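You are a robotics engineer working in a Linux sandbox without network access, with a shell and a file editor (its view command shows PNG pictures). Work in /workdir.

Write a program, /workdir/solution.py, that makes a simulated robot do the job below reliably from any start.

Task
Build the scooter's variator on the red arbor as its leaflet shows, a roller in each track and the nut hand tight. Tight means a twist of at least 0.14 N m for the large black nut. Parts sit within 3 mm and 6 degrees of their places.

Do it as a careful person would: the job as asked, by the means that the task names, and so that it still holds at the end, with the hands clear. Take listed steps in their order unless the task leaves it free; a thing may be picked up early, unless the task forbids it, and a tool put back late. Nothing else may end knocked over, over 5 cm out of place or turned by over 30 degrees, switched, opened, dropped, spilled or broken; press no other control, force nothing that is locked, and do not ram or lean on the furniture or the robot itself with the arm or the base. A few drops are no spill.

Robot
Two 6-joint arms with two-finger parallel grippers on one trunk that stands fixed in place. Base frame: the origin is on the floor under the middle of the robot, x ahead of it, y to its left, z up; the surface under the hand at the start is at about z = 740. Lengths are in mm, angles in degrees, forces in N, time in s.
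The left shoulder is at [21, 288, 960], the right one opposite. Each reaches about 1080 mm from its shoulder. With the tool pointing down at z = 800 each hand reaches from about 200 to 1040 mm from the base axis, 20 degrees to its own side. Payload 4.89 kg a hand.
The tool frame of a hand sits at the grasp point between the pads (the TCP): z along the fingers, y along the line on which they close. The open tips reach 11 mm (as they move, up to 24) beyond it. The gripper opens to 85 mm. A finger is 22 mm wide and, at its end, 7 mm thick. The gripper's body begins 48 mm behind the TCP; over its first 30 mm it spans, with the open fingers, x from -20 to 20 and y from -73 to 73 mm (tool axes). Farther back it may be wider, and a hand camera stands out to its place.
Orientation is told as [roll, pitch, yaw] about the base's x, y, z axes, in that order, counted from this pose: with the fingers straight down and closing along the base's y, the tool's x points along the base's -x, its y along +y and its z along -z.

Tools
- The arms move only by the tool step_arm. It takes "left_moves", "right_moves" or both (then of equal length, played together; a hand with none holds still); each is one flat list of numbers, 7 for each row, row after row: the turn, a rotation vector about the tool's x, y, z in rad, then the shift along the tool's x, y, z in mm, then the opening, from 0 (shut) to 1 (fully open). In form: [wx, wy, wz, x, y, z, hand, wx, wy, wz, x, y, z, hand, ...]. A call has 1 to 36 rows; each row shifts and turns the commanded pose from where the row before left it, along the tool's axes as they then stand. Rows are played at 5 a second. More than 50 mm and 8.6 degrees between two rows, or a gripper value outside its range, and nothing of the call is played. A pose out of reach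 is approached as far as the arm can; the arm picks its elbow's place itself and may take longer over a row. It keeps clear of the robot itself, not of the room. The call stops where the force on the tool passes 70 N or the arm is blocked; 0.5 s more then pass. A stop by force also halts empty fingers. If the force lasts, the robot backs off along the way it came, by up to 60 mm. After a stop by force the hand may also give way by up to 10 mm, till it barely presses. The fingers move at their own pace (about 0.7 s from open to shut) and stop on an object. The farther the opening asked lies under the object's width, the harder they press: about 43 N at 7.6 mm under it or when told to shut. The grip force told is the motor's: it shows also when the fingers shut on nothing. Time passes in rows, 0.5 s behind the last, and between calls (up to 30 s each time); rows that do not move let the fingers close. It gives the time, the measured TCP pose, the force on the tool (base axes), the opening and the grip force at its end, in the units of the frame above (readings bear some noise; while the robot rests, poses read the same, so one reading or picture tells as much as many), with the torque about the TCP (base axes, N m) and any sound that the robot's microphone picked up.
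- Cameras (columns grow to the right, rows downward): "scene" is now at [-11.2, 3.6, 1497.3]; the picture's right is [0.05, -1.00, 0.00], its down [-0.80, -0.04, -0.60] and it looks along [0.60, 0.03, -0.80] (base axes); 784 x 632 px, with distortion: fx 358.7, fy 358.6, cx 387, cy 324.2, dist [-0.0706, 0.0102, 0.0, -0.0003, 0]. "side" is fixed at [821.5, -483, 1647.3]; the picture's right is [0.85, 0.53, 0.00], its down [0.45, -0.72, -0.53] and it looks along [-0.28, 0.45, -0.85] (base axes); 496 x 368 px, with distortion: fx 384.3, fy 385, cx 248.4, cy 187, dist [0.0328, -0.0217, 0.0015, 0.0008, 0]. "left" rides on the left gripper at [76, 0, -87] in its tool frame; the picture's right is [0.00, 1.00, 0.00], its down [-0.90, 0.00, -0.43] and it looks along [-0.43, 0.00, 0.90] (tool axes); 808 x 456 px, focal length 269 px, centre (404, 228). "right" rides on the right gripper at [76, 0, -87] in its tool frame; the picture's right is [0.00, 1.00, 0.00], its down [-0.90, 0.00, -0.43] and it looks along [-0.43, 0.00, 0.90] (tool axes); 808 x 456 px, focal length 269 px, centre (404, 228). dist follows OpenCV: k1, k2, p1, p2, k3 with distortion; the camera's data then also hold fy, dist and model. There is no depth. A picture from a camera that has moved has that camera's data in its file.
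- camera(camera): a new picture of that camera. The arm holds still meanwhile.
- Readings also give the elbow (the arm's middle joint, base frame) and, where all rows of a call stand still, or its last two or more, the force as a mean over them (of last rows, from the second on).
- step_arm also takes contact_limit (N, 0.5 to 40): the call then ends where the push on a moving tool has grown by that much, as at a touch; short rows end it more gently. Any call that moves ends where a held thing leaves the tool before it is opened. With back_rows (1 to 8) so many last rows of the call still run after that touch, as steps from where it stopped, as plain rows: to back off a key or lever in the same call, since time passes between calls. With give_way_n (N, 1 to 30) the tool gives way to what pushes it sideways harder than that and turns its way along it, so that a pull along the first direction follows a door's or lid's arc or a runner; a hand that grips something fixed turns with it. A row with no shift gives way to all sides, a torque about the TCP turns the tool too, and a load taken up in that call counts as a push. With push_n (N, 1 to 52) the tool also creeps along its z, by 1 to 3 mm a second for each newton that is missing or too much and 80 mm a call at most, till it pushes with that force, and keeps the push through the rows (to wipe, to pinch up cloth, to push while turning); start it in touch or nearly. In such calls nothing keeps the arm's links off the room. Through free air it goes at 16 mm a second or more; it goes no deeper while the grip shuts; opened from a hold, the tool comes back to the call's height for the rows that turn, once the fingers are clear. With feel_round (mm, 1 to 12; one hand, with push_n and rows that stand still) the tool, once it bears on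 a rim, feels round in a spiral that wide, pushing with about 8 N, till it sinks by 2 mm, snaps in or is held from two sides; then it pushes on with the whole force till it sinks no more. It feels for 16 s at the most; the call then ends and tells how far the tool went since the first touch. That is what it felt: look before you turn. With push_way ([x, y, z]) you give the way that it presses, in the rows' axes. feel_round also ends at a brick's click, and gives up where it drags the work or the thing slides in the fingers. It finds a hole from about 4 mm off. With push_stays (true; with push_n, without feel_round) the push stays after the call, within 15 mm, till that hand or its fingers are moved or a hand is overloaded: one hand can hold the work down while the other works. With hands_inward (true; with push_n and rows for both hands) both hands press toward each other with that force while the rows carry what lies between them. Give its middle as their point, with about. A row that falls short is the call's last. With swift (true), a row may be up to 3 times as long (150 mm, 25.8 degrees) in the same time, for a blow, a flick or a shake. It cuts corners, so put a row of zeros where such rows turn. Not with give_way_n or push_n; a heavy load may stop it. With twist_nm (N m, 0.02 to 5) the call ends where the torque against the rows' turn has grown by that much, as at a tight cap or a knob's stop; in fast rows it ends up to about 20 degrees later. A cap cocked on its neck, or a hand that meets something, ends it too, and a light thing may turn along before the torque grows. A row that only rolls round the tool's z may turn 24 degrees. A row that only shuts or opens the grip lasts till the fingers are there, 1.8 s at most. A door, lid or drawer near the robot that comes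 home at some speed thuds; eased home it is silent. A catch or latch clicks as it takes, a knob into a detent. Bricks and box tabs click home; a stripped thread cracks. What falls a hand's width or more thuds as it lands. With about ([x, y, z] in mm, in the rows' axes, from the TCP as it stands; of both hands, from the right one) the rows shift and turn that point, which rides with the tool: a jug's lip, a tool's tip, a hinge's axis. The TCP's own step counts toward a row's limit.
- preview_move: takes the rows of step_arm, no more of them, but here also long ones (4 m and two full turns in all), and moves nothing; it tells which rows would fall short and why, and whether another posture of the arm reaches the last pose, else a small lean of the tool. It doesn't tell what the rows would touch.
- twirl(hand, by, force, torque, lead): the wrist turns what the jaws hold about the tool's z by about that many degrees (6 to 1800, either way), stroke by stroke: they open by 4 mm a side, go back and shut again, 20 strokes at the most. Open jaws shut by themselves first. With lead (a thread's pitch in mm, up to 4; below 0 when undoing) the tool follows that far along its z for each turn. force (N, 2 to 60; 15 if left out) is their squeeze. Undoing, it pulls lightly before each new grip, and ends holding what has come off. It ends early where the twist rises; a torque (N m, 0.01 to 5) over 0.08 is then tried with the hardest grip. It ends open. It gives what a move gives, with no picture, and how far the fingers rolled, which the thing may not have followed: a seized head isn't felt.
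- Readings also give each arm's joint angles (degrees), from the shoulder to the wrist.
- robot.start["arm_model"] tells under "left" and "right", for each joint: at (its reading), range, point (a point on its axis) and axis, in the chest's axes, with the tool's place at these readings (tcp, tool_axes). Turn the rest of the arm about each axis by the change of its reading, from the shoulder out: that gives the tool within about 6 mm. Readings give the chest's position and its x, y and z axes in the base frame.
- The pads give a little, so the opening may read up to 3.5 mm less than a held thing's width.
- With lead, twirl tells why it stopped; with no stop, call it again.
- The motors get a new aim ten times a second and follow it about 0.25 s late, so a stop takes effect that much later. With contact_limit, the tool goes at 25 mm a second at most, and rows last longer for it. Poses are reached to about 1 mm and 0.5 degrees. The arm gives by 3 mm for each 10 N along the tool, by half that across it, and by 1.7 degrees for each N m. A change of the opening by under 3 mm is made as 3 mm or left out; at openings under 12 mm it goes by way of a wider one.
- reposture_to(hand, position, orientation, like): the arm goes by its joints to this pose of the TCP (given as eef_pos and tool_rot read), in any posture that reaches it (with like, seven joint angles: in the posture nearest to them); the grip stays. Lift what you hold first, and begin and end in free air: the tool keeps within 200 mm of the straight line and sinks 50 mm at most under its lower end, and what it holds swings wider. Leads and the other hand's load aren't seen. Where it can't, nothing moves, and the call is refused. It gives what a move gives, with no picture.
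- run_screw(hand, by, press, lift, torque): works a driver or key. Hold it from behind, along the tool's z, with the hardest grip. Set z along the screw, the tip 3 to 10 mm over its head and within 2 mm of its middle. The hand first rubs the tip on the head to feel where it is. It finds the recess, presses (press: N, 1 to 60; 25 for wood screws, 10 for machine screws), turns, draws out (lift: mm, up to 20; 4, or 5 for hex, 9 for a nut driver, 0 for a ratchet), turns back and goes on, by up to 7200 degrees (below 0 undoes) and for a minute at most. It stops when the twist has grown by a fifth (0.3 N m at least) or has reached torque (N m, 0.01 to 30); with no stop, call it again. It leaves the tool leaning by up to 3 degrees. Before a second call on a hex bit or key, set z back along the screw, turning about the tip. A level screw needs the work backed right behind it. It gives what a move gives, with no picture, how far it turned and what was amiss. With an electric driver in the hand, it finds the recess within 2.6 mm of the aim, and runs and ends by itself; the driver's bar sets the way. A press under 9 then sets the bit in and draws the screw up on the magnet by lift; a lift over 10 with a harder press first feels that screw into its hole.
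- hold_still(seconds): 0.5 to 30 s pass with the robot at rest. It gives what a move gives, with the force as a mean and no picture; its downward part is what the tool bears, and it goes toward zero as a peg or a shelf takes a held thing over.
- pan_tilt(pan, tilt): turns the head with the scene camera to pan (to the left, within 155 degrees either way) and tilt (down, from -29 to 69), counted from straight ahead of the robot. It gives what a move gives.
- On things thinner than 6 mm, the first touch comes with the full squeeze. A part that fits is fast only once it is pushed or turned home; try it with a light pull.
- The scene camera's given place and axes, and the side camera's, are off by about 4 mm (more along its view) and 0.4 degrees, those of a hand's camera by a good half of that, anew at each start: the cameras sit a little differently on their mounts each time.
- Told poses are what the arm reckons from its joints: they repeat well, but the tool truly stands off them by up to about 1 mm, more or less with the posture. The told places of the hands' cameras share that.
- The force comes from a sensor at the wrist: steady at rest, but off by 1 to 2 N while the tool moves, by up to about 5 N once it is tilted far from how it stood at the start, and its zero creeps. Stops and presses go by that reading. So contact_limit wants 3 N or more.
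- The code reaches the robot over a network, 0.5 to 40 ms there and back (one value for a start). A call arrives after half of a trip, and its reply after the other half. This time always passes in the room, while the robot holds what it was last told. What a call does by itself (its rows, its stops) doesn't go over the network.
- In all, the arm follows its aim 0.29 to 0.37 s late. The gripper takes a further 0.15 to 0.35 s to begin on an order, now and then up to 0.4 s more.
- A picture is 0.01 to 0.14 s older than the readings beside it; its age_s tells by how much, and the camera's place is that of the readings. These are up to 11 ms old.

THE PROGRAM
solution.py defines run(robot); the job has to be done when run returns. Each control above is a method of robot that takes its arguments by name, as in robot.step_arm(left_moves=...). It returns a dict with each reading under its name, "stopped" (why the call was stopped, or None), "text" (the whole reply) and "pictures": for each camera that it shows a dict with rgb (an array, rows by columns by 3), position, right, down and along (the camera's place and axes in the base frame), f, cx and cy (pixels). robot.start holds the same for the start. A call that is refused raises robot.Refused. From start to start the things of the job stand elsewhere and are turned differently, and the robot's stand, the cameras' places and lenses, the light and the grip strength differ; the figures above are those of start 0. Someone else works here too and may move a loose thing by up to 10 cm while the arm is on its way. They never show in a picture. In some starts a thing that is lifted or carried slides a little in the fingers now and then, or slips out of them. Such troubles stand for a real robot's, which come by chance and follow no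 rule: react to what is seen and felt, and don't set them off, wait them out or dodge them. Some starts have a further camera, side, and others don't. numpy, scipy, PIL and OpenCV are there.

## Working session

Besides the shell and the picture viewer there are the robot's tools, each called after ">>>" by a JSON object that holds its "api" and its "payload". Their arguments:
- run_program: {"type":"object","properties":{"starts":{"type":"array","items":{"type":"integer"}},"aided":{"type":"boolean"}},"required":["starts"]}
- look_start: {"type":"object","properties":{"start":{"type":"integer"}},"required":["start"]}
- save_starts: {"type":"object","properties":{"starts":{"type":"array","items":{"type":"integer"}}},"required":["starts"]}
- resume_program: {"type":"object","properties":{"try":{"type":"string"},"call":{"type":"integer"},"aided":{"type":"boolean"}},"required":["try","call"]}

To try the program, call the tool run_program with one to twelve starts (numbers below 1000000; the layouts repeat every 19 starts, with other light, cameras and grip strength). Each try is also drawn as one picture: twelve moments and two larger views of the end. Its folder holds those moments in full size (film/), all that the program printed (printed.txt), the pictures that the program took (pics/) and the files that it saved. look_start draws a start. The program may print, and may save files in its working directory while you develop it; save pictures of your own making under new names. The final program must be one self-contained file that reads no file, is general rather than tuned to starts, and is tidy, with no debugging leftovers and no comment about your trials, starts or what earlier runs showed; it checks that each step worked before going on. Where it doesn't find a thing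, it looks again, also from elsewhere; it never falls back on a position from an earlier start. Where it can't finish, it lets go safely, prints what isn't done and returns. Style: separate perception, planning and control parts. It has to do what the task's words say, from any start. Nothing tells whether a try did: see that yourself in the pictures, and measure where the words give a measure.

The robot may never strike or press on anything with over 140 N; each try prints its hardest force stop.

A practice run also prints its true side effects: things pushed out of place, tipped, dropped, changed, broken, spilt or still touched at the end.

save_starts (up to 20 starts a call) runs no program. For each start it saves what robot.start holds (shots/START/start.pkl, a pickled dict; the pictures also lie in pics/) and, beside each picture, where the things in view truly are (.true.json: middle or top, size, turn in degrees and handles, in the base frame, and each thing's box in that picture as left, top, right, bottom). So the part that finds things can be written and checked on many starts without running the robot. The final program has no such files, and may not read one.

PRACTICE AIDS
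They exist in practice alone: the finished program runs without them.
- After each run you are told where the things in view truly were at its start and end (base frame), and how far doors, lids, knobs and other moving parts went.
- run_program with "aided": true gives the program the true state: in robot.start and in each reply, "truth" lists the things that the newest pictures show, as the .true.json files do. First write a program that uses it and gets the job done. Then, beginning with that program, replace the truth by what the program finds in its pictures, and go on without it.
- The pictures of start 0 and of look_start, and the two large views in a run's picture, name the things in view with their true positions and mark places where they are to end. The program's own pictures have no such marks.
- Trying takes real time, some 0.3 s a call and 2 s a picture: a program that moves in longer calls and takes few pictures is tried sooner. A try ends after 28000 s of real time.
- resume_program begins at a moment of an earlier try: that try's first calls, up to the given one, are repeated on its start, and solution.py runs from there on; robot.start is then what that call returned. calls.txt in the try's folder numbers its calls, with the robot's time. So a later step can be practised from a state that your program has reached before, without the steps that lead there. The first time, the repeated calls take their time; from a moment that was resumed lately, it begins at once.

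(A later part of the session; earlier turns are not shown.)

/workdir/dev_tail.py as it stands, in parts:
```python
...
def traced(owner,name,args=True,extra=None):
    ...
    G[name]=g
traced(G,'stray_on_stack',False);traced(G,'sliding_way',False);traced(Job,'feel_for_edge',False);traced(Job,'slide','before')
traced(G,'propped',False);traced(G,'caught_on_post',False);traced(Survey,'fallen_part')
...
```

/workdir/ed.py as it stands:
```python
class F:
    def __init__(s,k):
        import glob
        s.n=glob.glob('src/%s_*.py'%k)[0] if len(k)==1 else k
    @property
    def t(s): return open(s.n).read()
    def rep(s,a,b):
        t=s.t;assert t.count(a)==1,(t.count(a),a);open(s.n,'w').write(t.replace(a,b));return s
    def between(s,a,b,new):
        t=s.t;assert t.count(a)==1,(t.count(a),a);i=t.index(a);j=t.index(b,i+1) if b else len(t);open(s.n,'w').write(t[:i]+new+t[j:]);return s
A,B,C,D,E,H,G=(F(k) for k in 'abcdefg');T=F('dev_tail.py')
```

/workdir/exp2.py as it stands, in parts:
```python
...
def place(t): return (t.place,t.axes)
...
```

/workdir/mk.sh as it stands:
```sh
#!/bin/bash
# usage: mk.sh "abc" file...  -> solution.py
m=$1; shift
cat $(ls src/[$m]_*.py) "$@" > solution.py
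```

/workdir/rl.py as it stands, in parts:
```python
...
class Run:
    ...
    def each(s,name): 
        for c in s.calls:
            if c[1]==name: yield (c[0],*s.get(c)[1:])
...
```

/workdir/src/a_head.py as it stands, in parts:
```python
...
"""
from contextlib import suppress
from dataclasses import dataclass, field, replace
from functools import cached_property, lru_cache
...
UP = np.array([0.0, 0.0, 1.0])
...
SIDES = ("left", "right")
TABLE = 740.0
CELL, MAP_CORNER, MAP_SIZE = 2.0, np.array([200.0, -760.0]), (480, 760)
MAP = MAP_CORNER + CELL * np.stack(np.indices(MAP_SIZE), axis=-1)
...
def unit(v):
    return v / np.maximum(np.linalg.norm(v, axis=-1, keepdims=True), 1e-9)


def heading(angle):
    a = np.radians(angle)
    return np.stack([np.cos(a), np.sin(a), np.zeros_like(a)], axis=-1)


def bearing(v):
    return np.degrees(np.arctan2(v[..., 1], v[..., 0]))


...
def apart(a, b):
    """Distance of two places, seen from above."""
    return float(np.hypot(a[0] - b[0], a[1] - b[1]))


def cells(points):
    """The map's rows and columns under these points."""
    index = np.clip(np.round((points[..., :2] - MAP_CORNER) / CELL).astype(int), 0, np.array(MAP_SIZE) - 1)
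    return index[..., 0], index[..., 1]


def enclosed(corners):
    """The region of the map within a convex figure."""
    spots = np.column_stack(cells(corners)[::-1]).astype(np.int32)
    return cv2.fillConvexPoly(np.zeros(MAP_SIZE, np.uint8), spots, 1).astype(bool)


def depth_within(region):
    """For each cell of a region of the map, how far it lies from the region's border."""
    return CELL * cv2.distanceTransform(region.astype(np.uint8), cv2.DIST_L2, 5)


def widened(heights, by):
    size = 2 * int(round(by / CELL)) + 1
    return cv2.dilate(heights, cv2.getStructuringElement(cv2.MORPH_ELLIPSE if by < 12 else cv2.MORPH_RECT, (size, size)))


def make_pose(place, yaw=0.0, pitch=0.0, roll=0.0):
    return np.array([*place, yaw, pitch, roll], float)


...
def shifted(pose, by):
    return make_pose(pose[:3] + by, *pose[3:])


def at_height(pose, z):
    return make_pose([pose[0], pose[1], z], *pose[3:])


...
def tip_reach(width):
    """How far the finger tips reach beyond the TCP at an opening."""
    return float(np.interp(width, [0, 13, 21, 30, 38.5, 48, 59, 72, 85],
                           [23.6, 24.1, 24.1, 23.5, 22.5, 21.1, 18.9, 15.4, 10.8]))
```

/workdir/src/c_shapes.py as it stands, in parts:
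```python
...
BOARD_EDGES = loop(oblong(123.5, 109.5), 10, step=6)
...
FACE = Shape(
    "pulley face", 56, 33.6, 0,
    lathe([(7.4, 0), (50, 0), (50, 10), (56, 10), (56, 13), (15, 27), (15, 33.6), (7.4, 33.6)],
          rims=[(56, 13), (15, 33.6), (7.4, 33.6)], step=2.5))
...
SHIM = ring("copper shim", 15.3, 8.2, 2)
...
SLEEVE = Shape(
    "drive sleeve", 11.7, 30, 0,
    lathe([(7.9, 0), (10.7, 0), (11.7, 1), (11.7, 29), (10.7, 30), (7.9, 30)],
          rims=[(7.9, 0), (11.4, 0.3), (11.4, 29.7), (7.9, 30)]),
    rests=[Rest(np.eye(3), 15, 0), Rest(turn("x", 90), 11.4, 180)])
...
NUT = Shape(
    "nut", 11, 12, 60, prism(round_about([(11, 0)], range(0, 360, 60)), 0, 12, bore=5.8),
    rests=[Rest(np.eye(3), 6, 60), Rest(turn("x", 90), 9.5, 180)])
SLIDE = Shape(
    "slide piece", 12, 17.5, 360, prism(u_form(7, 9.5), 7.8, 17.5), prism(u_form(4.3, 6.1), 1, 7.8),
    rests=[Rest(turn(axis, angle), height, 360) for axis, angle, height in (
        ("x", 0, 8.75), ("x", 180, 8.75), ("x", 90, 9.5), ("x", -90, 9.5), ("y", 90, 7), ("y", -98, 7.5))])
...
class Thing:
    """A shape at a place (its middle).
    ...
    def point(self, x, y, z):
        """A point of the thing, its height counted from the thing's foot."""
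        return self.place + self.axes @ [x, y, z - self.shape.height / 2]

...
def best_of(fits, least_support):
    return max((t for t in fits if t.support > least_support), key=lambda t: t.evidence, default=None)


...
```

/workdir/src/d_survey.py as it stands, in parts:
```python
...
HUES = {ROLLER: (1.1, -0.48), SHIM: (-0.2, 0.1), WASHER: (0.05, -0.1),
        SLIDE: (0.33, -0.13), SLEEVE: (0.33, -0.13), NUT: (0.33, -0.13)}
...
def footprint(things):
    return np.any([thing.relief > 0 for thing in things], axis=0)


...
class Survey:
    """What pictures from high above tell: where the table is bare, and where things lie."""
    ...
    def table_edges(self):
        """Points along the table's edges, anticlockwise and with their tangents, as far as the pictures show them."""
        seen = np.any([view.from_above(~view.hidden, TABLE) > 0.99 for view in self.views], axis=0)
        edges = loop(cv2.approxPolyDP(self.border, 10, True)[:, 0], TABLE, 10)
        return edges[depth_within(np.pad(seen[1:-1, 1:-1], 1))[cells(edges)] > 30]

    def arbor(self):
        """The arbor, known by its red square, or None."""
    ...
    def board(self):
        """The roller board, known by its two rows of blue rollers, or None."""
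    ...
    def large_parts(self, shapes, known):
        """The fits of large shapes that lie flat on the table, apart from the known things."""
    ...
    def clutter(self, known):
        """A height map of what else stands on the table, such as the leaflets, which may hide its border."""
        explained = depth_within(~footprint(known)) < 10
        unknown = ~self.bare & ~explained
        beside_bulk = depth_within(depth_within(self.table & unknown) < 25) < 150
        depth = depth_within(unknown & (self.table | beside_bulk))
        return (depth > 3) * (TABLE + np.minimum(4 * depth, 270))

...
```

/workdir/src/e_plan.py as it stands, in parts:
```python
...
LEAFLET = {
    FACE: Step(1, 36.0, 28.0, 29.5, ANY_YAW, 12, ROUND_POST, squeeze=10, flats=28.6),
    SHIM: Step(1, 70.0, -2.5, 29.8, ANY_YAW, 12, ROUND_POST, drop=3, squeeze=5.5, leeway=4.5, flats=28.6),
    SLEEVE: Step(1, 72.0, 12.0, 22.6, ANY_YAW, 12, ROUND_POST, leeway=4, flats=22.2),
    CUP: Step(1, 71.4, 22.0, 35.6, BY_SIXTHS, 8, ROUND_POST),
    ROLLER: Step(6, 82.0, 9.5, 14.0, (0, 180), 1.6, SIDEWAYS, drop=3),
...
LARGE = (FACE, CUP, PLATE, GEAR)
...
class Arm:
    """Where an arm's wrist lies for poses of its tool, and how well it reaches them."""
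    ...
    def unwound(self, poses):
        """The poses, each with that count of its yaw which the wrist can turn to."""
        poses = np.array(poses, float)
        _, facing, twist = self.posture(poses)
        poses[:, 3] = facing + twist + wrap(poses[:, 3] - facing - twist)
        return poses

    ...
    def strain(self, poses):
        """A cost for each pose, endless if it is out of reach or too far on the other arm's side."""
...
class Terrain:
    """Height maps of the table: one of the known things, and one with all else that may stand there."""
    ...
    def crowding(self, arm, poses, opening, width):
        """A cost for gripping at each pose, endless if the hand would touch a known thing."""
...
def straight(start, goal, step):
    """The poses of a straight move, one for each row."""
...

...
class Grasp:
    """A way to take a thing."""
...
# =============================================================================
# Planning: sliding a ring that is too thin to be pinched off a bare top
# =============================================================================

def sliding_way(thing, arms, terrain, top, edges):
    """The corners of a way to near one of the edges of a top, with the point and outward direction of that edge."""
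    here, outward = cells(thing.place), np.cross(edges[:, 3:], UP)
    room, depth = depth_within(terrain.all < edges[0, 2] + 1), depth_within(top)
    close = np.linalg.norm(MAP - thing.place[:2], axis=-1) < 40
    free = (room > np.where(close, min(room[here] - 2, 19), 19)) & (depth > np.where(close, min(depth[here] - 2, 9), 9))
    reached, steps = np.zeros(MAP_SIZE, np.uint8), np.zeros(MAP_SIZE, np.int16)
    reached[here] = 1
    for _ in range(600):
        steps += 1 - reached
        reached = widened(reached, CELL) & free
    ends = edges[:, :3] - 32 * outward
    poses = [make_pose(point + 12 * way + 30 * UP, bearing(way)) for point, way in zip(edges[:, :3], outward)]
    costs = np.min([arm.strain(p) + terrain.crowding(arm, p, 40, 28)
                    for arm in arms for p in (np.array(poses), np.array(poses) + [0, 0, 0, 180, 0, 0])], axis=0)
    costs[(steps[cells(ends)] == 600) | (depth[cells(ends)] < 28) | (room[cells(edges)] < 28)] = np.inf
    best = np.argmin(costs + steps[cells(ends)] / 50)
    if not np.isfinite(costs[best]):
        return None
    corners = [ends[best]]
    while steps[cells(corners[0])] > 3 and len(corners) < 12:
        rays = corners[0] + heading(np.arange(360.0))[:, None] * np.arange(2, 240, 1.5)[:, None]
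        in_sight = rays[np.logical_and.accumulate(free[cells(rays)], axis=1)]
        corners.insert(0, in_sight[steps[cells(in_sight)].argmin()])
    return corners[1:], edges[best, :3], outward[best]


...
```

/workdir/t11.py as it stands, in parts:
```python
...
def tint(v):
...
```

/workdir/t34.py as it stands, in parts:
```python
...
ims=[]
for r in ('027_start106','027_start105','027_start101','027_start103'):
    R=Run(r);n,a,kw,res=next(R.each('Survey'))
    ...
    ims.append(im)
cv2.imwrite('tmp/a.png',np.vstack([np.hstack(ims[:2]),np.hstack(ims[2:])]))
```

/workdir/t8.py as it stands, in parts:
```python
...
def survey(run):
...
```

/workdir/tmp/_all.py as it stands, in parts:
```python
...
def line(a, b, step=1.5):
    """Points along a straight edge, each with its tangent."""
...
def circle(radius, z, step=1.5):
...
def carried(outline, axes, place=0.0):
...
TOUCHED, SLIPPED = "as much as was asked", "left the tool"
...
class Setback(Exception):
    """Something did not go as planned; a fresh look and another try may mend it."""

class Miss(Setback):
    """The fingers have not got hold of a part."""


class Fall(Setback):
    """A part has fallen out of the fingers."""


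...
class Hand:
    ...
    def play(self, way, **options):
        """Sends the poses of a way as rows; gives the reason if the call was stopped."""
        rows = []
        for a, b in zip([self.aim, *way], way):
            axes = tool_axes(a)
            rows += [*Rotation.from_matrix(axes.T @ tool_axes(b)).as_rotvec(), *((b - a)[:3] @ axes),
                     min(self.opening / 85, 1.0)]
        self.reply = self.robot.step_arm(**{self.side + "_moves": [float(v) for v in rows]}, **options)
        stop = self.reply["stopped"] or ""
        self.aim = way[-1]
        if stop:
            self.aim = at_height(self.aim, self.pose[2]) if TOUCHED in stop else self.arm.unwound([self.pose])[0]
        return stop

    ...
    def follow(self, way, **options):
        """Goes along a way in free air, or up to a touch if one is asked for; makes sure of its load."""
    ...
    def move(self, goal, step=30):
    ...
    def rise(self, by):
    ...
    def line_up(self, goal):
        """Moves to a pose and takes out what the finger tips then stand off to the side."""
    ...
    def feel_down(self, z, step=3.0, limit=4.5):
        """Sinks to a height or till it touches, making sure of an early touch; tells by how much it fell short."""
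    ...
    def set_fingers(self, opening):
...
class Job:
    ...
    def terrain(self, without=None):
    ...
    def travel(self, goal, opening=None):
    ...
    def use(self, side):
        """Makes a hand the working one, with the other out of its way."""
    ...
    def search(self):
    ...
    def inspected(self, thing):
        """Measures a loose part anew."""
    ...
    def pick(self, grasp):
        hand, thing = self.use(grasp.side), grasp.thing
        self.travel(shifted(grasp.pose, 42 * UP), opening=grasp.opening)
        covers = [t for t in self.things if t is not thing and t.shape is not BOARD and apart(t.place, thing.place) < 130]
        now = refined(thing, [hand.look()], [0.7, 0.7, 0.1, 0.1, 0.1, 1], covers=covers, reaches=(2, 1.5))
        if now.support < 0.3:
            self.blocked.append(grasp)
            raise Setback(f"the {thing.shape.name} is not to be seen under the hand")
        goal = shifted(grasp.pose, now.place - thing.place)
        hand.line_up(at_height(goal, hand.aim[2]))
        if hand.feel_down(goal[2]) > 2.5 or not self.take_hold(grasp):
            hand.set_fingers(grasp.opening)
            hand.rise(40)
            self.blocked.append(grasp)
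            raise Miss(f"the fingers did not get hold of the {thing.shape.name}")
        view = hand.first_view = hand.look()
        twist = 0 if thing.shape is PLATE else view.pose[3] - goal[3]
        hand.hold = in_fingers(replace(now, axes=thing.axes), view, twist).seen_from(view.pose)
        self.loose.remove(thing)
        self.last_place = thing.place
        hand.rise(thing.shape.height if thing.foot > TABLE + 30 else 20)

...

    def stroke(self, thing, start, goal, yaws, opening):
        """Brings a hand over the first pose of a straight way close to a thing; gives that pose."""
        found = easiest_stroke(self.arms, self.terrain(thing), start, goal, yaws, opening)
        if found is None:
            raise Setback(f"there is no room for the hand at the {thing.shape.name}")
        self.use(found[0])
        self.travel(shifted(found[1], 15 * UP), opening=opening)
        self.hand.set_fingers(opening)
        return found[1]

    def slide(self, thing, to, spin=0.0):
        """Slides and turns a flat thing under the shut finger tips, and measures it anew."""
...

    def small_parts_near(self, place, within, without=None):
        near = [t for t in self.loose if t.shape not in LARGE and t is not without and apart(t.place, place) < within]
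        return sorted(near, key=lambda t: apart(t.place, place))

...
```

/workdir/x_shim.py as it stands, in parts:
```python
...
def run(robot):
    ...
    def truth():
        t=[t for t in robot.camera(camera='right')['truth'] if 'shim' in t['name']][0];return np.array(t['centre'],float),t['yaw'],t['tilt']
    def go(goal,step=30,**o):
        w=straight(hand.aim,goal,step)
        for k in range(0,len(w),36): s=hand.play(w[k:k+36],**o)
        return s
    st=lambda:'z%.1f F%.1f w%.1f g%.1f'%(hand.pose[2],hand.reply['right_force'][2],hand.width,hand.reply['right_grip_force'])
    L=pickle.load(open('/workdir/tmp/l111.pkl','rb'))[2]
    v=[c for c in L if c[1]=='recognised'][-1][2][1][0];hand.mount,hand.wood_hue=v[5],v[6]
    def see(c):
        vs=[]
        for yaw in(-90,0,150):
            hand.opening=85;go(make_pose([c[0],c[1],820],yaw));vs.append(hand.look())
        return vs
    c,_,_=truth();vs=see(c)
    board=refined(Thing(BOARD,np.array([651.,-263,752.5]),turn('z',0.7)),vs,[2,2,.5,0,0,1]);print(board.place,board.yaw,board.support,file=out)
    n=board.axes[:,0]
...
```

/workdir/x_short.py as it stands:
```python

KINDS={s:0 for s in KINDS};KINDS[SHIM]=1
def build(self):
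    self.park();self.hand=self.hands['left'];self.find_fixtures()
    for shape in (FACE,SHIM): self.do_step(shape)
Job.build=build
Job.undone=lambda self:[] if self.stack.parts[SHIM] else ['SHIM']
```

```bash
cd /workdir && cat > tmp/e.py <<'EOF'
from ed import *
E.between('def sliding_way(', None, '''STRADDLE, RUN_UP = 38.0, 45.0


def way_lengths(place, region):
    """For each cell of the map, about how long the way to it from a place is within a region; endless if there is none."""
    reached, lengths = np.zeros(MAP_SIZE, np.uint8), np.zeros(MAP_SIZE, np.int16)
    reached[cells(place)] = 1
    for _ in range(600):
        lengths += 1 - reached
        reached = widened(reached, CELL) & region
    return np.where(reached, CELL * lengths, np.inf)


class Top:
    """The top of the board or of the table, and the ways along which a ring can be pushed on it."""

    def __init__(self, region, edges, terrain):
        self.edges, self.terrain, self.level = edges, terrain, edges[0, 2]
        self.room, self.depth = depth_within(terrain.all < self.level + 1), depth_within(region)

    def free(self, ring):
        """Where the ring's middle may come to be; near its present place, the margins are as small as they are there."""
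        here, close = cells(ring.place), np.linalg.norm(MAP - ring.place[:2], axis=-1) < 40
        return ((self.room > np.where(close, min(self.room[here] - 2, 19), 19))
                & (self.depth > np.where(close, min(self.depth[here] - 2, 9), 9)))

    def best_edge(self, ring, arms):
        """The point of an edge to which the ring is pushed most easily, and the outward direction there; or None."""
        points, outward = self.edges[:, :3], np.cross(self.edges[:, 3:], UP)
        run_ups = points - np.linspace(0, RUN_UP + 12, 8)[:, None, None] * outward
        poses = np.array([make_pose(point + 12 * way + 30 * UP, bearing(way)) for point, way in zip(points, outward)])
        costs = np.min([arm.strain(p) + self.terrain.crowding(arm, p, STRADDLE, 28)
                        for arm in arms for p in (poses, poses + [0, 0, 0, 180, 0, 0])], axis=0)
        costs += way_lengths(ring.place, self.free(ring))[cells(points - RUN_UP * outward)] / 100
        costs[(self.depth[cells(run_ups[-1])] < 28) | (self.room[cells(run_ups)].min(axis=0) < 26)] = np.inf
        return (points[costs.argmin()], outward[costs.argmin()]) if np.isfinite(costs.min()) else None

    def stroke(self, arms, place, by, yaw):
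        """The arm, and its first pose, whose open fingers keep clearest on a straight way close over the top; or None."""
        start, options = make_pose([*place[:2], self.level + 3 + tip_reach(STRADDLE)], yaw), []
        for arm, half_turn in product(arms, (0, 180)):
            poses = arm.unwound(np.array([start, *straight(start, shifted(start, by), 10)]) + [0, 0, 0, half_turn, 0, 0])
            costs = arm.strain(poses) + self.terrain.crowding(arm, poses, STRADDLE, STRADDLE)
            options.append((costs.max(), arm.side, poses[0]))
        cost, side, pose = min(options, key=lambda o: o[0])
        return (side, pose) if np.isfinite(cost) else None

    def push(self, ring, arms, to, facing):
        """The arm, first pose and shift with which a finger, facing in a direction, pushes the ring to a place; or None."""
        by = (to - ring.place + heading(facing) * (STRADDLE - LEAFLET[ring.shape].flats) / 2) * [1, 1, 0]
        found = self.stroke(arms, ring.place, by, facing + 90)
        return found and (*found, by)

    def push_toward(self, ring, arms, goal):
        """The straight push that brings the ring farthest on its way to a goal, and where it ends; or None."""
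        free, facings = self.free(ring), np.arange(0, 360, 2.0)
        rays = ring.place + heading(facings)[:, None] * np.arange(6, 160, 1.5)[:, None]
        costs = way_lengths(goal, free)[cells(rays)] + 3 * np.maximum(33 - self.room[cells(rays)], 0)
        costs[~np.logical_and.accumulate(free[cells(rays)], axis=1)] = np.inf
        for k in np.argsort(costs.min(axis=1))[:np.isfinite(costs[:, 0]).sum()]:
            to = rays[k, costs[k].argmin()]
            if push := self.push(ring, arms, to, facings[k]):
                return push, to
        return None
''')
G.between('    def stroke(self, thing', '    def small_parts_near', '''    def slide(self, ring, push, to):
        """Pushes a ring along with one finger, whose tip rides on the top, and measures it anew."""
        side, start, by = push
        hand = self.use(side)
        self.travel(shifted(start, 15 * UP), opening=STRADDLE)
        hand.set_fingers(STRADDLE)
        hand.line_up(shifted(start, 6 * UP))
        hand.feel_down(start[2] - 6, step=1.5, limit=3)
        pressed = shifted(hand.aim, -UP)
        hand.follow([pressed, *straight(pressed, shifted(pressed, by), 7)], contact_limit=15)
        hand.move(shifted(hand.aim, -3 * unit(by)))
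        hand.rise(25)
        self.loose.remove(ring)
        self.loose.append(replace(ring, place=np.array([*to[:2], ring.place[2]])))
        return self.inspected(self.loose[-1])

    def feel_for_edge(self, side, over, outward):
        """From a pose about over an edge, finds the one at which the open fingers only just go down past it."""
        hand, on_top, past = self.use(side), -16.0, 16.0
        self.travel(shifted(over, 15 * UP), opening=STRADDLE)
        hand.set_fingers(STRADDLE)
        while past - on_top > 0.6:
            middle = (on_top + past) / 2
            hand.line_up(shifted(over, middle * outward + 2 * UP))
            on_top, past = (middle, past) if hand.feel_down(over[2] - 8, step=1.5, limit=3) > 2.5 else (on_top, middle)
            hand.move(at_height(hand.aim, over[2] + 2))
        if max(past, -on_top) == 16:
            self.search()
            raise Setback("an edge is not where it seemed to be")
        return shifted(over, (past + 0.6) * outward - 6 * UP)

    def take_over_edge(self, ring):
        """Pushes a thin ring half way over an edge of what it lies on, and picks it up by its overhanging sides."""
        def needed(plan):
            if plan is None:
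                raise Setback(f"there is no way to push the {ring.shape.name} to an edge")
            return plan

        on_board = ring.foot > TABLE + 5
        edges = carried(BOARD_EDGES, self.board.axes, self.board.point(0, 0, 0)) if on_board else self.survey.table_edges()
        top = Top(enclosed(edges) if on_board else self.survey.table, edges, self.terrain(ring))
        edge, outward = needed(top.best_edge(ring, self.arms))
        for _ in range(12):
            if apart(ring.place, edge - RUN_UP * outward) > 7:
                ring = self.slide(ring, *needed(top.push_toward(ring, self.arms, edge - RUN_UP * outward)))
        side, over = needed(top.stroke(self.arms, edge + 12 * outward, np.zeros(3), bearing(outward)))
        pose = self.feel_for_edge(side, over, outward)
        to = pose[:3] - 14.3 * outward
        ring = self.slide(ring, needed(top.push(ring, [self.hand.arm], to, bearing(outward))), to)
        aside = np.cross(outward, UP) * (np.cross(outward, UP) @ (ring.place - to))
        self.pick(Grasp(ring, side, shifted(pose, aside), LEAFLET[ring.shape].flats, STRADDLE, 0))

''')
G.rep('raise Miss(f"the fingers','raise Setback(f"the fingers')
H.between('class Miss(Setback)','class Fall(','')
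H.rep('''        if stop:
            self.aim = at_height(self.aim, self.pose[2]) if TOUCHED in stop else self.arm.unwound([self.pose])[0]
''','''        if TOUCHED in stop and apart(self.aim, self.pose) < 3:
            self.aim = at_height(self.aim, self.pose[2])
        elif stop:
            self.aim = self.arm.unwound([self.pose])[0]
''')
A.rep('from contextlib import suppress\n','')
E.rep('# Planning: sliding a ring that','# Planning: pushing a ring that')
T.rep("traced(G,'sliding_way',False)","traced(Top,'best_edge',False)")
EOF
PYTHONPATH=. python3 tmp/e.py && cat > t38.py <<'EOF'
from rl import *
import time
ims=[]
for r in ('027_start106','027_start105','027_start101','028_start111'):
    R=Run(r);n,a,kw,res=next(R.each('Survey'))
    S=Survey(a[0]);ar=S.arbor();bo=S.board();known=[ar,bo]
    fits=S.large_parts(LARGE,known)
    known+=[best_of([t for t in fits if t.shape is s],0.28) for s in LARGE]
    for n,a,kw,res in R.each('recognised'):
        if n>165: break
        if res and res.shape in HUES and all(apart(res.place,t.place)>10 for t in known): known.append(res)
    cl=S.clutter(known);known[2]=Thing(FACE,ar.point(0,0,36+16.8))
    known=[t for t in known if t.shape not in (SLIDE,SLEEVE,NUT) or apart(t.place,ar.place)>125]
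    ter=Terrain([t for t in known if t.shape is not SHIM],cl);arms=[Arm(R.start,s) for s in SIDES]
    im=np.clip(S.tint[...,2:]*80+128,0,255).repeat(3,2).astype(np.uint8)
    im[cl>0,2]=255;im[footprint(known),1]=200
    px=lambda p:tuple(int(v) for v in cells(p)[::-1])
    te=S.table_edges()
    for p in(bo.point(82,135,1),bo.point(20,126,1),bo.point(100,95,11),bo.point(40,60,11),bo.point(160,0,1),bo.point(60,100,11),bo.point(0,95,11),ar.point(30,-84,1),bo.point(115,40,11)):
        t=Thing(SHIM,p);ob=p[2]>745;e=carried(BOARD_EDGES,bo.axes,bo.point(0,0,0)) if ob else te
        t0=time.time();top=Top(enclosed(e) if ob else S.table,e,ter);f=top.best_edge(t,arms)
        cv2.circle(im,px(p),7,(0,0,255))
        if not f: print(r,p.round(),'NONE');continue
        goal=f[0]-RUN_UP*f[1];c=[p];st=[]
        while apart(t.place,goal)>7 and len(c)<13:
            q=top.push_toward(t,arms,goal)
            if not q: st.append(None);break
            st.append((q[0][0][0],round(apart(q[1],t.place))));c.append(q[1]);t=Thing(SHIM,q[1])
        else: st.append(bool(top.push(t,arms,f[0],bearing(f[1]))));c.append(f[0])
        print(r,p.round(),st,round(time.time()-t0,1))
        for u,v in zip(c,c[1:]): cv2.line(im,px(u),px(v),(0,255,255));cv2.circle(im,px(u),2,(0,0,0))
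    ims.append(im[:420,100:])
cv2.imwrite('tmp/a.png',np.vstack([np.hstack(ims[:2]),np.hstack(ims[2:])]))
EOF
python3 t38.py
```

```text
027_start106 [ 745. -114.  741.] [('r', 157), ('r', 159), ('r', 111), True] 0.6
027_start106 [ 686. -135.  741.] [('r', 42), ('r', 159), ('r', 158), ('r', 12), True] 0.9
027_start106 [ 770. -149.  751.] [('r', 38), ('r', 47), True] 0.4
027_start106 [ 719. -196.  751.] [('r', 45), True] 0.3
027_start106 [ 848. -230.  741.] [('r', 122), ('r', 159), ('r', 159), ('r', 159), ('r', 36), True] 0.8
027_start106 [ 730. -153.  751.] [('r', 56), ('r', 30), True] 0.4
027_start106 [ 672. -169.  751.] [('r', 30), True] 0.3
027_start106 [704. -97. 740.] [('r', 119), ('r', 159), ('r', 112), True] 0.7
027_start106 [ 796. -200.  751.] [('r', 39), True] 0.3
027_start105 [750. -71. 741.] [('r', 17), ('r', 159), ('l', 159), ('l', 159), ('l', 88), True] 1.3
027_start105 [689. -83. 741.] [('r', 25), ('r', 22), ('r', 18), ('r', 159), ('l', 159), ('l', 159), ('l', 78), True] 2.5
027_start105 [ 771. -109.  751.] [('r', 34), ('r', 48), True] 0.4
027_start105 [ 713. -148.  751.] [True] 0.2
027_start105 [ 836. -201.  741.] [None] 0.9
027_start105 [ 731. -107.  751.] [('r', 39), True] 0.3
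027_start105 [ 671. -115.  751.] [('r', 30), True] 0.3
027_start105 [653. -60. 741.] [('r', 62), ('r', 159), ('l', 158), ('l', 159), ('l', 72), True] 0.8
027_start105 [ 789. -163.  751.] [('r', 38), True] 0.3
027_start101 [703. -85. 741.] [('r', 15), ('l', 159), ('l', 78), ('l', 159), ('l', 159), ('l', 43), True] 1.2
027_start101 [641. -90. 741.] [('r', 53), ('r', 34), ('r', 158), ('l', 92), ('l', 159), ('l', 159), ('l', 25), True] 2.2
027_start101 [ 719. -126.  751.] [('r', 28), ('r', 55), ('r', 6), True] 0.6
027_start101 [ 657. -157.  751.] [True] 0.3
027_start101 [ 774. -224.  741.] [('r', 102), ('r', 18), ('r', 24), ('r', 56), ('l', 156), ('l', 82), ('l', 158), ('l', 159), ('l', 45), True] 1.4
027_start101 [ 680. -119.  751.] [('r', 40), True] 0.3
027_start101 [ 619. -120.  751.] [('r', 30), True] 0.3
027_start101 [608. -49. 740.] [('r', 118), ('l', 159), ('l', 159), ('l', 159), ('l', 77), True] 0.8
027_start101 [ 731. -181.  751.] [('r', 38), True] 0.3
028_start111 [ 730. -128.  741.] [('r', 60), ('r', 156), ('l', 159), ('l', 159), ('l', 88), True] 0.8
028_start111 [ 668. -138.  741.] [('r', 36), ('r', 85), ('r', 153), ('l', 158), ('l', 159), ('l', 90), True] 1.6
028_start111 [ 748. -168.  751.] [('r', 30), ('r', 51), True] 0.4
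028_start111 [ 689. -204.  751.] [True] 0.2
028_start111 [ 810. -263.  741.] [('r', 88), ('r', 158), ('l', 159), ('l', 158), ('l', 130), True] 0.8
028_start111 [ 708. -164.  751.] [('r', 39), True] 0.3
028_start111 [ 648. -169.  751.] [('r', 30), True] 0.3
028_start111 [ 635. -113.  739.] [('r', 39), ('r', 35), ('l', 141), ('l', 159), ('l', 159), ('l', 92), True] 1.1
028_start111 [ 764. -223.  751.] [('r', 36), True] 0.3
```

View /workdir/tmp/a.png

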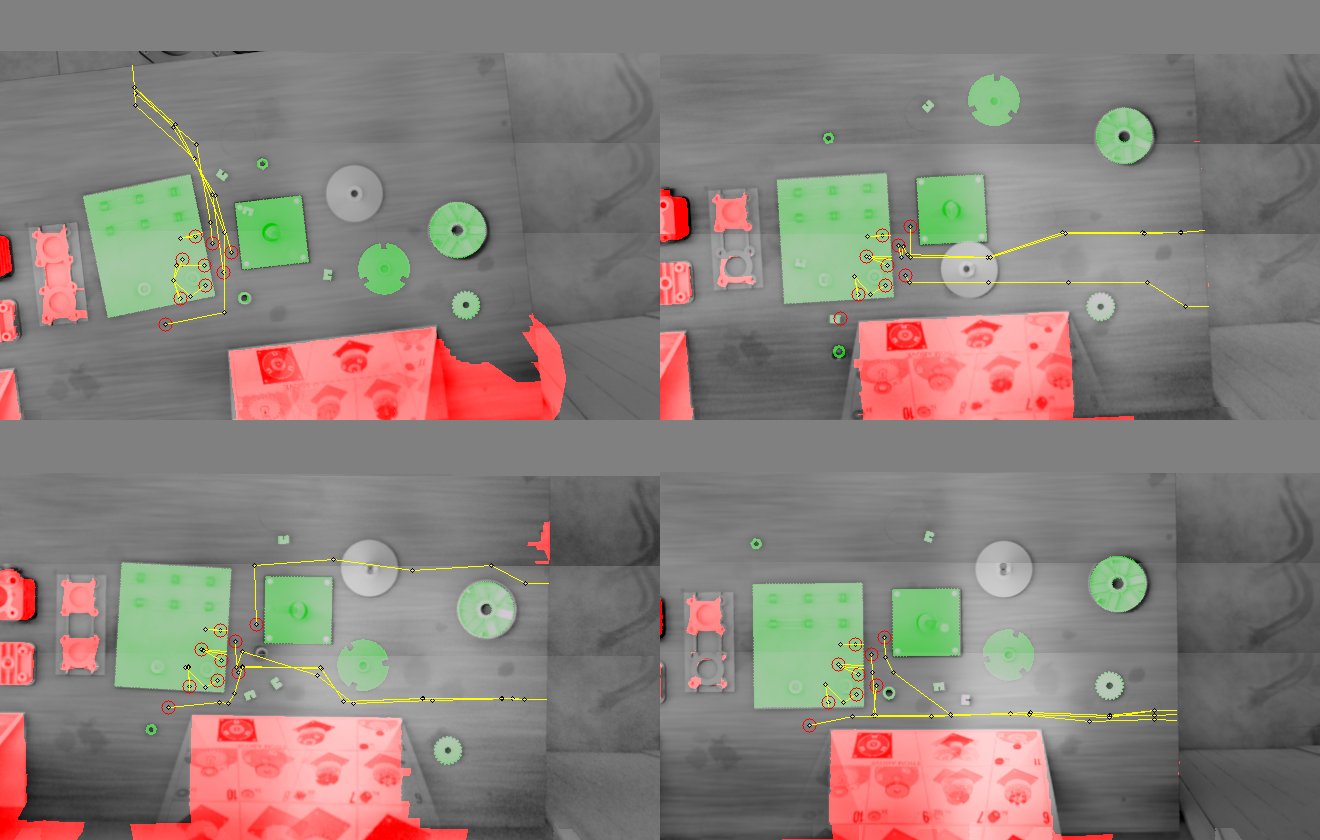

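```bash
cd /workdir && cat > tmp/e.py <<'EOF'
from ed import *
E.rep('''        self.room, self.depth = depth_within(terrain.all < self.level + 1), depth_within(region)
''','''        self.room = np.minimum(depth_within(terrain.all < self.level + 1), depth_within(terrain.all < TABLE + 150) - 70)
        self.depth = depth_within(region)
''')
EOF
PYTHONPATH=. python3 tmp/e.py && python3 t38.py | grep -c "True\]" ; ./mk.sh a-g dev_tail.py x_drop.py x_short.py; python3 -c "import solution"
```

```text
33
```

>>> {"api": "run_program", "payload": {"starts": [101,106,111,113,115,117,103,108], "aided": true}}

```text
start 101: the program ran to its end; ended at 764 s after 463 calls; force stops 0; side effects: none; picture: runs/034_start101/film.png
truly, at the start (base frame, mm): vaned pulley face middle [494.0, 177.0, 757.0], turned 58.0 degrees; ribbed roller cup middle [576.0, 410.0, 760.0], turned 77.0 degrees; notched ramp plate middle [689.0, 164.0, 746.0], turned 65.0 degrees; starter gear middle [859.0, 334.0, 745.0], turned -28.0 degrees; wide copper shim middle [699.0, -145.0, 760.0], turned -93.0 degrees; steel drive sleeve middle [662.0, -41.0, 755.0], turned 121.0 degrees; gold washer middle [694.0, -248.0, 760.0], turned -93.0 degrees; blue roller weight middle [522.0, -140.0, 759.0], turned -3.0 degrees; blue roller weight middle [518.0, -210.0, 759.0], turned -3.0 degrees; blue roller weight middle [514.0, -280.0, 759.0], turned -3.0 degrees; blue roller weight middle [572.0, -143.0, 759.0], turned -3.0 degrees; blue roller weight middle [568.0, -213.0, 759.0], turned -3.0 degrees; blue roller weight middle [564.0, -283.0, 759.0], turned -3.0 degrees; cream slide piece middle [438.0, 6.0, 749.0], turned -176.0 degrees; cream slide piece middle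 [725.0, -8.0, 749.0], turned 125.0 degrees; cream slide piece middle [749.0, -61.0, 749.0], turned 22.0 degrees
truly, at the end (base frame, mm): vaned pulley face middle [579.0, 35.0, 793.0], turned 47.0 degrees; ribbed roller cup middle [576.0, 410.0, 760.0], turned 77.0 degrees; notched ramp plate middle [689.0, 164.0, 746.0], turned 65.0 degrees; starter gear middle [859.0, 334.0, 745.0], turned -28.0 degrees; wide copper shim middle [579.0, 35.0, 811.0], turned 131.0 degrees; steel drive sleeve middle [426.0, -78.0, 755.0], turned 142.0 degrees; gold washer middle [694.0, -248.0, 760.0], turned -93.0 degrees; blue roller weight middle [522.0, -140.0, 759.0], turned -3.0 degrees; blue roller weight middle [518.0, -210.0, 759.0], turned -3.0 degrees; blue roller weight middle [514.0, -280.0, 759.0], turned -3.0 degrees; blue roller weight middle [572.0, -143.0, 759.0], turned -3.0 degrees; blue roller weight middle [568.0, -213.0, 759.0], turned -3.0 degrees; blue roller weight middle [564.0, -283.0, 759.0], turned -3.0 degrees; cream slide piece middle [438.0, 6.0, 749.0], turned -176.0 degrees; cream slide piece middle [725.0, -8.0, 749.0], turned 125.0 degrees; cream slide piece middle [749.0, -61.0, 749.0], turned 22.0 degrees
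drop shim; The variator is built and its nut is hand tight.
calls 463 real 937 cpu 68 {'ste': 731, 'cam': 71} setbacks 1

start 106: the program ran to its end; ended at 773 s after 485 calls; force stops 0; side effects: none; picture: runs/034_start106/film.png
truly, at the start (base frame, mm): vaned pulley face middle [587.0, 147.0, 757.0], turned 143.0 degrees; ribbed roller cup middle [659.0, 353.0, 760.0], turned 150.0 degrees; notched ramp plate middle [737.0, 206.0, 746.0], turned -88.0 degrees; starter gear middle [810.0, 370.0, 745.0], turned 69.0 degrees; wide copper shim middle [757.0, -174.0, 760.0], turned -78.0 degrees; steel drive sleeve middle [795.0, -73.0, 755.0], turned 139.0 degrees; gold washer middle [778.0, -275.0, 760.0], turned -78.0 degrees; blue roller weight middle [584.0, -214.0, 759.0], turned 12.0 degrees; blue roller weight middle [598.0, -283.0, 759.0], turned 12.0 degrees; blue roller weight middle [612.0, -352.0, 759.0], turned 12.0 degrees; blue roller weight middle [633.0, -204.0, 759.0], turned 12.0 degrees; blue roller weight middle [647.0, -273.0, 759.0], turned 12.0 degrees; blue roller weight middle [661.0, -342.0, 759.0], turned 12.0 degrees; cream slide piece middle [621.0, -67.0, 759.0], turned -18.0 degrees; cream slide piece middle [749.0, 95.0, 749.0], turned 83.0 degrees; cream slide piece middle [550.0, -117.0, 749.0], turned 144.0 degrees
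truly, at the end (base frame, mm): vaned pulley face middle [665.0, -19.0, 793.0], turned 132.0 degrees; ribbed roller cup middle [659.0, 353.0, 760.0], turned 150.0 degrees; notched ramp plate middle [737.0, 206.0, 746.0], turned -88.0 degrees; starter gear middle [810.0, 370.0, 745.0], turned 69.0 degrees; wide copper shim middle [743.0, -152.0, 751.0], turned -100.0 degrees; steel drive sleeve middle [795.0, -73.0, 755.0], turned 139.0 degrees; gold washer middle [778.0, -275.0, 760.0], turned -78.0 degrees; blue roller weight middle [584.0, -214.0, 759.0], turned 12.0 degrees; blue roller weight middle [598.0, -283.0, 759.0], turned 12.0 degrees; blue roller weight middle [612.0, -352.0, 759.0], turned 12.0 degrees; blue roller weight middle [633.0, -204.0, 759.0], turned 12.0 degrees; blue roller weight middle [647.0, -273.0, 759.0], turned 12.0 degrees; blue roller weight middle [661.0, -342.0, 759.0], turned 12.0 degrees; cream slide piece middle [467.0, -98.0, 749.0], turned -68.0 degrees; cream slide piece middle [749.0, 95.0, 749.0], turned 83.0 degrees; cream slide piece middle [550.0, -117.0, 749.0], turned 144.0 degrees
drop shim; Stopped: no copper shim was found
Not done: SHIM
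calls 485 real 925 cpu 93 {'ste': 679, 'cam': 89} setbacks 1

start 111: the program ran to its end; ended at 647 s after 396 calls; force stops 0; side effects: none; picture: runs/034_start111/film.png
truly, at the start (base frame, mm): vaned pulley face middle [498.0, 125.0, 757.0], turned -108.0 degrees; ribbed roller cup middle [528.0, 353.0, 760.0], turned 42.0 degrees; notched ramp plate middle [669.0, 135.0, 746.0], turned 10.0 degrees; starter gear middle [731.0, 337.0, 745.0], turned -178.0 degrees; wide copper shim middle [733.0, -187.0, 760.0], turned -89.0 degrees; steel drive sleeve middle [746.0, -102.0, 755.0], turned 78.0 degrees; gold washer middle [734.0, -290.0, 760.0], turned -89.0 degrees; blue roller weight middle [555.0, -194.0, 759.0], turned 1.0 degrees; blue roller weight middle [556.0, -264.0, 759.0], turned 1.0 degrees; blue roller weight middle [557.0, -334.0, 759.0], turned 1.0 degrees; blue roller weight middle [605.0, -194.0, 759.0], turned 1.0 degrees; blue roller weight middle [606.0, -264.0, 759.0], turned 1.0 degrees; blue roller weight middle [607.0, -334.0, 759.0], turned 1.0 degrees; cream slide piece middle [433.0, -23.0, 749.0], turned 71.0 degrees; cream slide piece middle [759.0, 50.0, 749.0], turned 86.0 degrees; cream slide piece middle [733.0, -3.0, 749.0], turned 6.0 degrees
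truly, at the end (base frame, mm): vaned pulley face middle [604.0, -29.0, 793.0], turned -97.0 degrees; ribbed roller cup middle [528.0, 353.0, 760.0], turned 42.0 degrees; notched ramp plate middle [669.0, 135.0, 746.0], turned 10.0 degrees; starter gear middle [731.0, 337.0, 745.0], turned -178.0 degrees; wide copper shim middle [604.0, -28.0, 811.0], turned -176.0 degrees; steel drive sleeve middle [746.0, -102.0, 755.0], turned 78.0 degrees; gold washer middle [740.0, -285.0, 760.0], turned -89.0 degrees; blue roller weight middle [562.0, -189.0, 759.0], turned -179.0 degrees; blue roller weight middle [563.0, -259.0, 759.0], turned -179.0 degrees; blue roller weight middle [564.0, -329.0, 759.0], turned -179.0 degrees; blue roller weight middle [612.0, -188.0, 759.0], turned -179.0 degrees; blue roller weight middle [613.0, -258.0, 759.0], turned -179.0 degrees; blue roller weight middle [614.0, -328.0, 759.0], turned -179.0 degrees; cream slide piece middle [433.0, -23.0, 749.0], turned 71.0 degrees; cream slide piece middle [759.0, 50.0, 749.0], turned 86.0 degrees; cream slide piece middle [733.0, -3.0, 749.0], turned 6.0 degrees
drop shim; The variator is built and its nut is hand tight.
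calls 396 real 844 cpu 57 {'ste': 664, 'cam': 64} setbacks 2

start 113: the program ran to its end; ended at 652 s after 395 calls; force stops 0; side effects: none; picture: runs/034_start113/film.png
truly, at the start (base frame, mm): vaned pulley face middle [663.0, 195.0, 757.0], turned 95.0 degrees; ribbed roller cup middle [605.0, 459.0, 760.0], turned -89.0 degrees; notched ramp plate middle [775.0, 422.0, 746.0], turned -2.0 degrees; starter gear middle [454.0, 268.0, 745.0], turned 17.0 degrees; wide copper shim middle [794.0, -83.0, 760.0], turned -85.0 degrees; steel drive sleeve middle [804.0, 1.0, 755.0], turned 51.0 degrees; gold washer middle [802.0, -186.0, 760.0], turned -85.0 degrees; blue roller weight middle [617.0, -102.0, 759.0], turned 5.0 degrees; blue roller weight middle [623.0, -172.0, 759.0], turned 5.0 degrees; blue roller weight middle [628.0, -242.0, 759.0], turned 5.0 degrees; blue roller weight middle [667.0, -98.0, 759.0], turned 5.0 degrees; blue roller weight middle [673.0, -168.0, 759.0], turned 5.0 degrees; blue roller weight middle [678.0, -238.0, 759.0], turned 5.0 degrees; cream slide piece middle [824.0, 77.0, 749.0], turned 14.0 degrees; cream slide piece middle [806.0, -145.0, 759.0], turned -62.0 degrees; cream slide piece middle [572.0, -253.0, 749.0], turned 104.0 degrees
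truly, at the end (base frame, mm): vaned pulley face middle [663.0, 60.0, 793.0], turned 97.0 degrees; ribbed roller cup middle [605.0, 459.0, 760.0], turned -89.0 degrees; notched ramp plate middle [775.0, 422.0, 746.0], turned -2.0 degrees; starter gear middle [454.0, 268.0, 745.0], turned 17.0 degrees; wide copper shim middle [662.0, 60.0, 811.0], turned -29.0 degrees; steel drive sleeve middle [804.0, 1.0, 755.0], turned 51.0 degrees; gold washer middle [802.0, -186.0, 760.0], turned -85.0 degrees; blue roller weight middle [617.0, -102.0, 759.0], turned 5.0 degrees; blue roller weight middle [623.0, -172.0, 759.0], turned 5.0 degrees; blue roller weight middle [628.0, -242.0, 759.0], turned 5.0 degrees; blue roller weight middle [667.0, -98.0, 759.0], turned 5.0 degrees; blue roller weight middle [673.0, -168.0, 759.0], turned 5.0 degrees; blue roller weight middle [678.0, -238.0, 759.0], turned 5.0 degrees; cream slide piece middle [824.0, 77.0, 749.0], turned 14.0 degrees; cream slide piece middle [806.0, -145.0, 759.0], turned -62.0 degrees; cream slide piece middle [572.0, -253.0, 749.0], turned 104.0 degrees
drop shim; The variator is built and its nut is hand tight.
calls 395 real 814 cpu 65 {'ste': 621, 'cam': 63} setbacks 1

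start 115: the program ran to its end; ended at 643 s after 428 calls; force stops 0; side effects: none; picture: runs/034_start115/film.png
truly, at the start (base frame, mm): vaned pulley face middle [519.0, 95.0, 757.0], turned 141.0 degrees; ribbed roller cup middle [579.0, 277.0, 760.0], turned 85.0 degrees; notched ramp plate middle [736.0, 134.0, 746.0], turned 85.0 degrees; starter gear middle [790.0, 310.0, 745.0], turned 46.0 degrees; wide copper shim middle [753.0, -231.0, 760.0], turned -90.0 degrees; steel drive sleeve middle [726.0, -125.0, 755.0], turned -52.0 degrees; gold washer middle [754.0, -334.0, 760.0], turned -90.0 degrees; blue roller weight middle [575.0, -238.0, 759.0], turned 0.0 degrees; blue roller weight middle [576.0, -308.0, 759.0], turned 0.0 degrees; blue roller weight middle [576.0, -378.0, 759.0], turned 0.0 degrees; blue roller weight middle [625.0, -237.0, 759.0], turned 0.0 degrees; blue roller weight middle [626.0, -307.0, 759.0], turned 0.0 degrees; blue roller weight middle [626.0, -377.0, 759.0], turned 0.0 degrees; cream slide piece middle [773.0, -39.0, 749.0], turned -3.0 degrees; cream slide piece middle [843.0, -331.0, 749.0], turned 145.0 degrees; cream slide piece middle [400.0, -243.0, 749.0], turned -91.0 degrees
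truly, at the end (base frame, mm): vaned pulley face middle [626.0, -60.0, 793.0], turned 130.0 degrees; ribbed roller cup middle [579.0, 277.0, 760.0], turned 85.0 degrees; notched ramp plate middle [736.0, 134.0, 746.0], turned 85.0 degrees; starter gear middle [790.0, 310.0, 745.0], turned 46.0 degrees; wide copper shim middle [626.0, -60.0, 811.0], turned -43.0 degrees; steel drive sleeve middle [485.0, -150.0, 755.0], turned -53.0 degrees; gold washer middle [754.0, -334.0, 760.0], turned -90.0 degrees; blue roller weight middle [575.0, -238.0, 759.0], turned 0.0 degrees; blue roller weight middle [576.0, -308.0, 759.0], turned 0.0 degrees; blue roller weight middle [576.0, -378.0, 759.0], turned 0.0 degrees; blue roller weight middle [625.0, -237.0, 759.0], turned 0.0 degrees; blue roller weight middle [626.0, -307.0, 759.0], turned 0.0 degrees; blue roller weight middle [626.0, -377.0, 759.0], turned 0.0 degrees; cream slide piece middle [773.0, -39.0, 749.0], turned -3.0 degrees; cream slide piece middle [843.0, -331.0, 749.0], turned 145.0 degrees; cream slide piece middle [400.0, -243.0, 749.0], turned -91.0 degrees
drop shim; The variator is built and its nut is hand tight.
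calls 428 real 812 cpu 64 {'ste': 621, 'cam': 68} setbacks 1

start 117: the program ran to its end; ended at 847 s after 509 calls; force stops 0; side effects: none; picture: runs/034_start117/film.png
truly, at the start (base frame, mm): vaned pulley face middle [453.0, 45.0, 757.0], turned -160.0 degrees; ribbed roller cup middle [391.0, 201.0, 760.0], turned -57.0 degrees; notched ramp plate middle [746.0, -79.0, 746.0], turned -86.0 degrees; starter gear middle [671.0, 382.0, 745.0], turned 24.0 degrees; wide copper shim middle [757.0, -200.0, 760.0], turned -81.0 degrees; steel drive sleeve middle [819.0, -407.0, 751.0], turned 4.0 degrees; gold washer middle [773.0, -302.0, 760.0], turned -81.0 degrees; blue roller weight middle [582.0, -233.0, 759.0], turned 9.0 degrees; blue roller weight middle [593.0, -302.0, 759.0], turned 9.0 degrees; blue roller weight middle [604.0, -371.0, 759.0], turned 9.0 degrees; blue roller weight middle [632.0, -225.0, 759.0], turned 9.0 degrees; blue roller weight middle [643.0, -294.0, 759.0], turned 9.0 degrees; blue roller weight middle [654.0, -363.0, 759.0], turned 9.0 degrees; cream slide piece middle [770.0, -367.0, 759.0], turned 116.0 degrees; cream slide piece middle [459.0, -318.0, 749.0], turned -38.0 degrees; cream slide piece middle [469.0, -193.0, 749.0], turned -78.0 degrees
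truly, at the end (base frame, mm): vaned pulley face middle [600.0, -46.0, 793.0], turned -176.0 degrees; ribbed roller cup middle [391.0, 201.0, 760.0], turned -57.0 degrees; notched ramp plate middle [746.0, -79.0, 746.0], turned -86.0 degrees; starter gear middle [671.0, 382.0, 745.0], turned 24.0 degrees; wide copper shim middle [749.0, -175.0, 751.0], turned -9.0 degrees; steel drive sleeve middle [819.0, -407.0, 751.0], turned 4.0 degrees; gold washer middle [773.0, -302.0, 760.0], turned -81.0 degrees; blue roller weight middle [582.0, -233.0, 759.0], turned 9.0 degrees; blue roller weight middle [593.0, -302.0, 759.0], turned 9.0 degrees; blue roller weight middle [604.0, -371.0, 759.0], turned 9.0 degrees; blue roller weight middle [632.0, -225.0, 759.0], turned 9.0 degrees; blue roller weight middle [643.0, -294.0, 759.0], turned 9.0 degrees; blue roller weight middle [654.0, -363.0, 759.0], turned 9.0 degrees; cream slide piece middle [770.0, -367.0, 759.0], turned 116.0 degrees; cream slide piece middle [459.0, -318.0, 749.0], turned -38.0 degrees; cream slide piece middle [469.0, -193.0, 749.0], turned -78.0 degrees
drop shim; Stopped: no copper shim was found
Not done: SHIM
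calls 509 real 1011 cpu 102 {'ste': 752, 'cam': 92} setbacks 1

start 103: the program ran to its end; ended at 689 s after 417 calls; force stops 0; side effects: none; picture: runs/034_start103/film.png
truly, at the start (base frame, mm): vaned pulley face middle [557.0, 226.0, 757.0], turned 11.0 degrees; ribbed roller cup middle [604.0, 403.0, 760.0], turned 159.0 degrees; notched ramp plate middle [720.0, 236.0, 746.0], turned -9.0 degrees; starter gear middle [775.0, 116.0, 745.0], turned -180.0 degrees; wide copper shim middle [674.0, -74.0, 760.0], turned -85.0 degrees; steel drive sleeve middle [692.0, -281.0, 751.0], turned 6.0 degrees; gold washer middle [683.0, -176.0, 760.0], turned -85.0 degrees; blue roller weight middle [498.0, -95.0, 759.0], turned 5.0 degrees; blue roller weight middle [504.0, -165.0, 759.0], turned 5.0 degrees; blue roller weight middle [510.0, -234.0, 759.0], turned 5.0 degrees; blue roller weight middle [547.0, -90.0, 759.0], turned 5.0 degrees; blue roller weight middle [554.0, -160.0, 759.0], turned 5.0 degrees; blue roller weight middle [560.0, -230.0, 759.0], turned 5.0 degrees; cream slide piece middle [680.0, 92.0, 759.0], turned -119.0 degrees; cream slide piece middle [489.0, -125.0, 759.0], turned -175.0 degrees; cream slide piece middle [755.0, 38.0, 749.0], turned 133.0 degrees
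truly, at the end (base frame, mm): 
Stopped: the fingers did not get hold of the pulley face
Not done: SHIM
calls 417 real 832 cpu 83 {'ste': 613, 'cam': 72} setbacks 9

start 108: the program ran to its end; ended at 654 s after 413 calls; force stops 0; side effects: none; picture: runs/034_start108/film.png
truly, at the start (base frame, mm): vaned pulley face middle [571.0, 137.0, 757.0], turned -179.0 degrees; ribbed roller cup middle [549.0, 324.0, 760.0], turned -120.0 degrees; notched ramp plate middle [753.0, -2.0, 746.0], turned -173.0 degrees; starter gear middle [712.0, 212.0, 745.0], turned -75.0 degrees; wide copper shim middle [764.0, -189.0, 760.0], turned -86.0 degrees; steel drive sleeve middle [533.0, -93.0, 751.0], turned -86.0 degrees; gold washer middle [771.0, -292.0, 760.0], turned -86.0 degrees; blue roller weight middle [587.0, -206.0, 759.0], turned 4.0 degrees; blue roller weight middle [592.0, -276.0, 759.0], turned 4.0 degrees; blue roller weight middle [597.0, -346.0, 759.0], turned 4.0 degrees; blue roller weight middle [637.0, -203.0, 759.0], turned 4.0 degrees; blue roller weight middle [642.0, -272.0, 759.0], turned 4.0 degrees; blue roller weight middle [647.0, -342.0, 759.0], turned 4.0 degrees; cream slide piece middle [603.0, -230.0, 759.0], turned 4.0 degrees; cream slide piece middle [864.0, -313.0, 749.0], turned 111.0 degrees; cream slide piece middle [529.0, -380.0, 749.0], turned 156.0 degrees
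truly, at the end (base frame, mm): vaned pulley face middle [627.0, -38.0, 793.0], turned 176.0 degrees; ribbed roller cup middle [549.0, 324.0, 760.0], turned -120.0 degrees; notched ramp plate middle [753.0, -2.0, 746.0], turned -173.0 degrees; starter gear middle [712.0, 212.0, 745.0], turned -75.0 degrees; wide copper shim middle [626.0, -38.0, 811.0], turned -48.0 degrees; steel drive sleeve middle [448.0, -112.0, 755.0], turned -71.0 degrees; gold washer middle [771.0, -292.0, 760.0], turned -86.0 degrees; blue roller weight middle [587.0, -206.0, 759.0], turned 4.0 degrees; blue roller weight middle [592.0, -276.0, 759.0], turned 4.0 degrees; blue roller weight middle [597.0, -346.0, 759.0], turned 4.0 degrees; blue roller weight middle [637.0, -203.0, 759.0], turned 4.0 degrees; blue roller weight middle [642.0, -272.0, 759.0], turned 4.0 degrees; blue roller weight middle [647.0, -342.0, 759.0], turned 4.0 degrees; cream slide piece middle [603.0, -230.0, 759.0], turned 4.0 degrees; cream slide piece middle [864.0, -313.0, 749.0], turned 111.0 degrees; cream slide piece middle [529.0, -380.0, 749.0], turned 156.0 degrees
drop shim; The variator is built and its nut is hand tight.
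calls 413 real 829 cpu 63 {'ste': 642, 'cam': 65} setbacks 1
```

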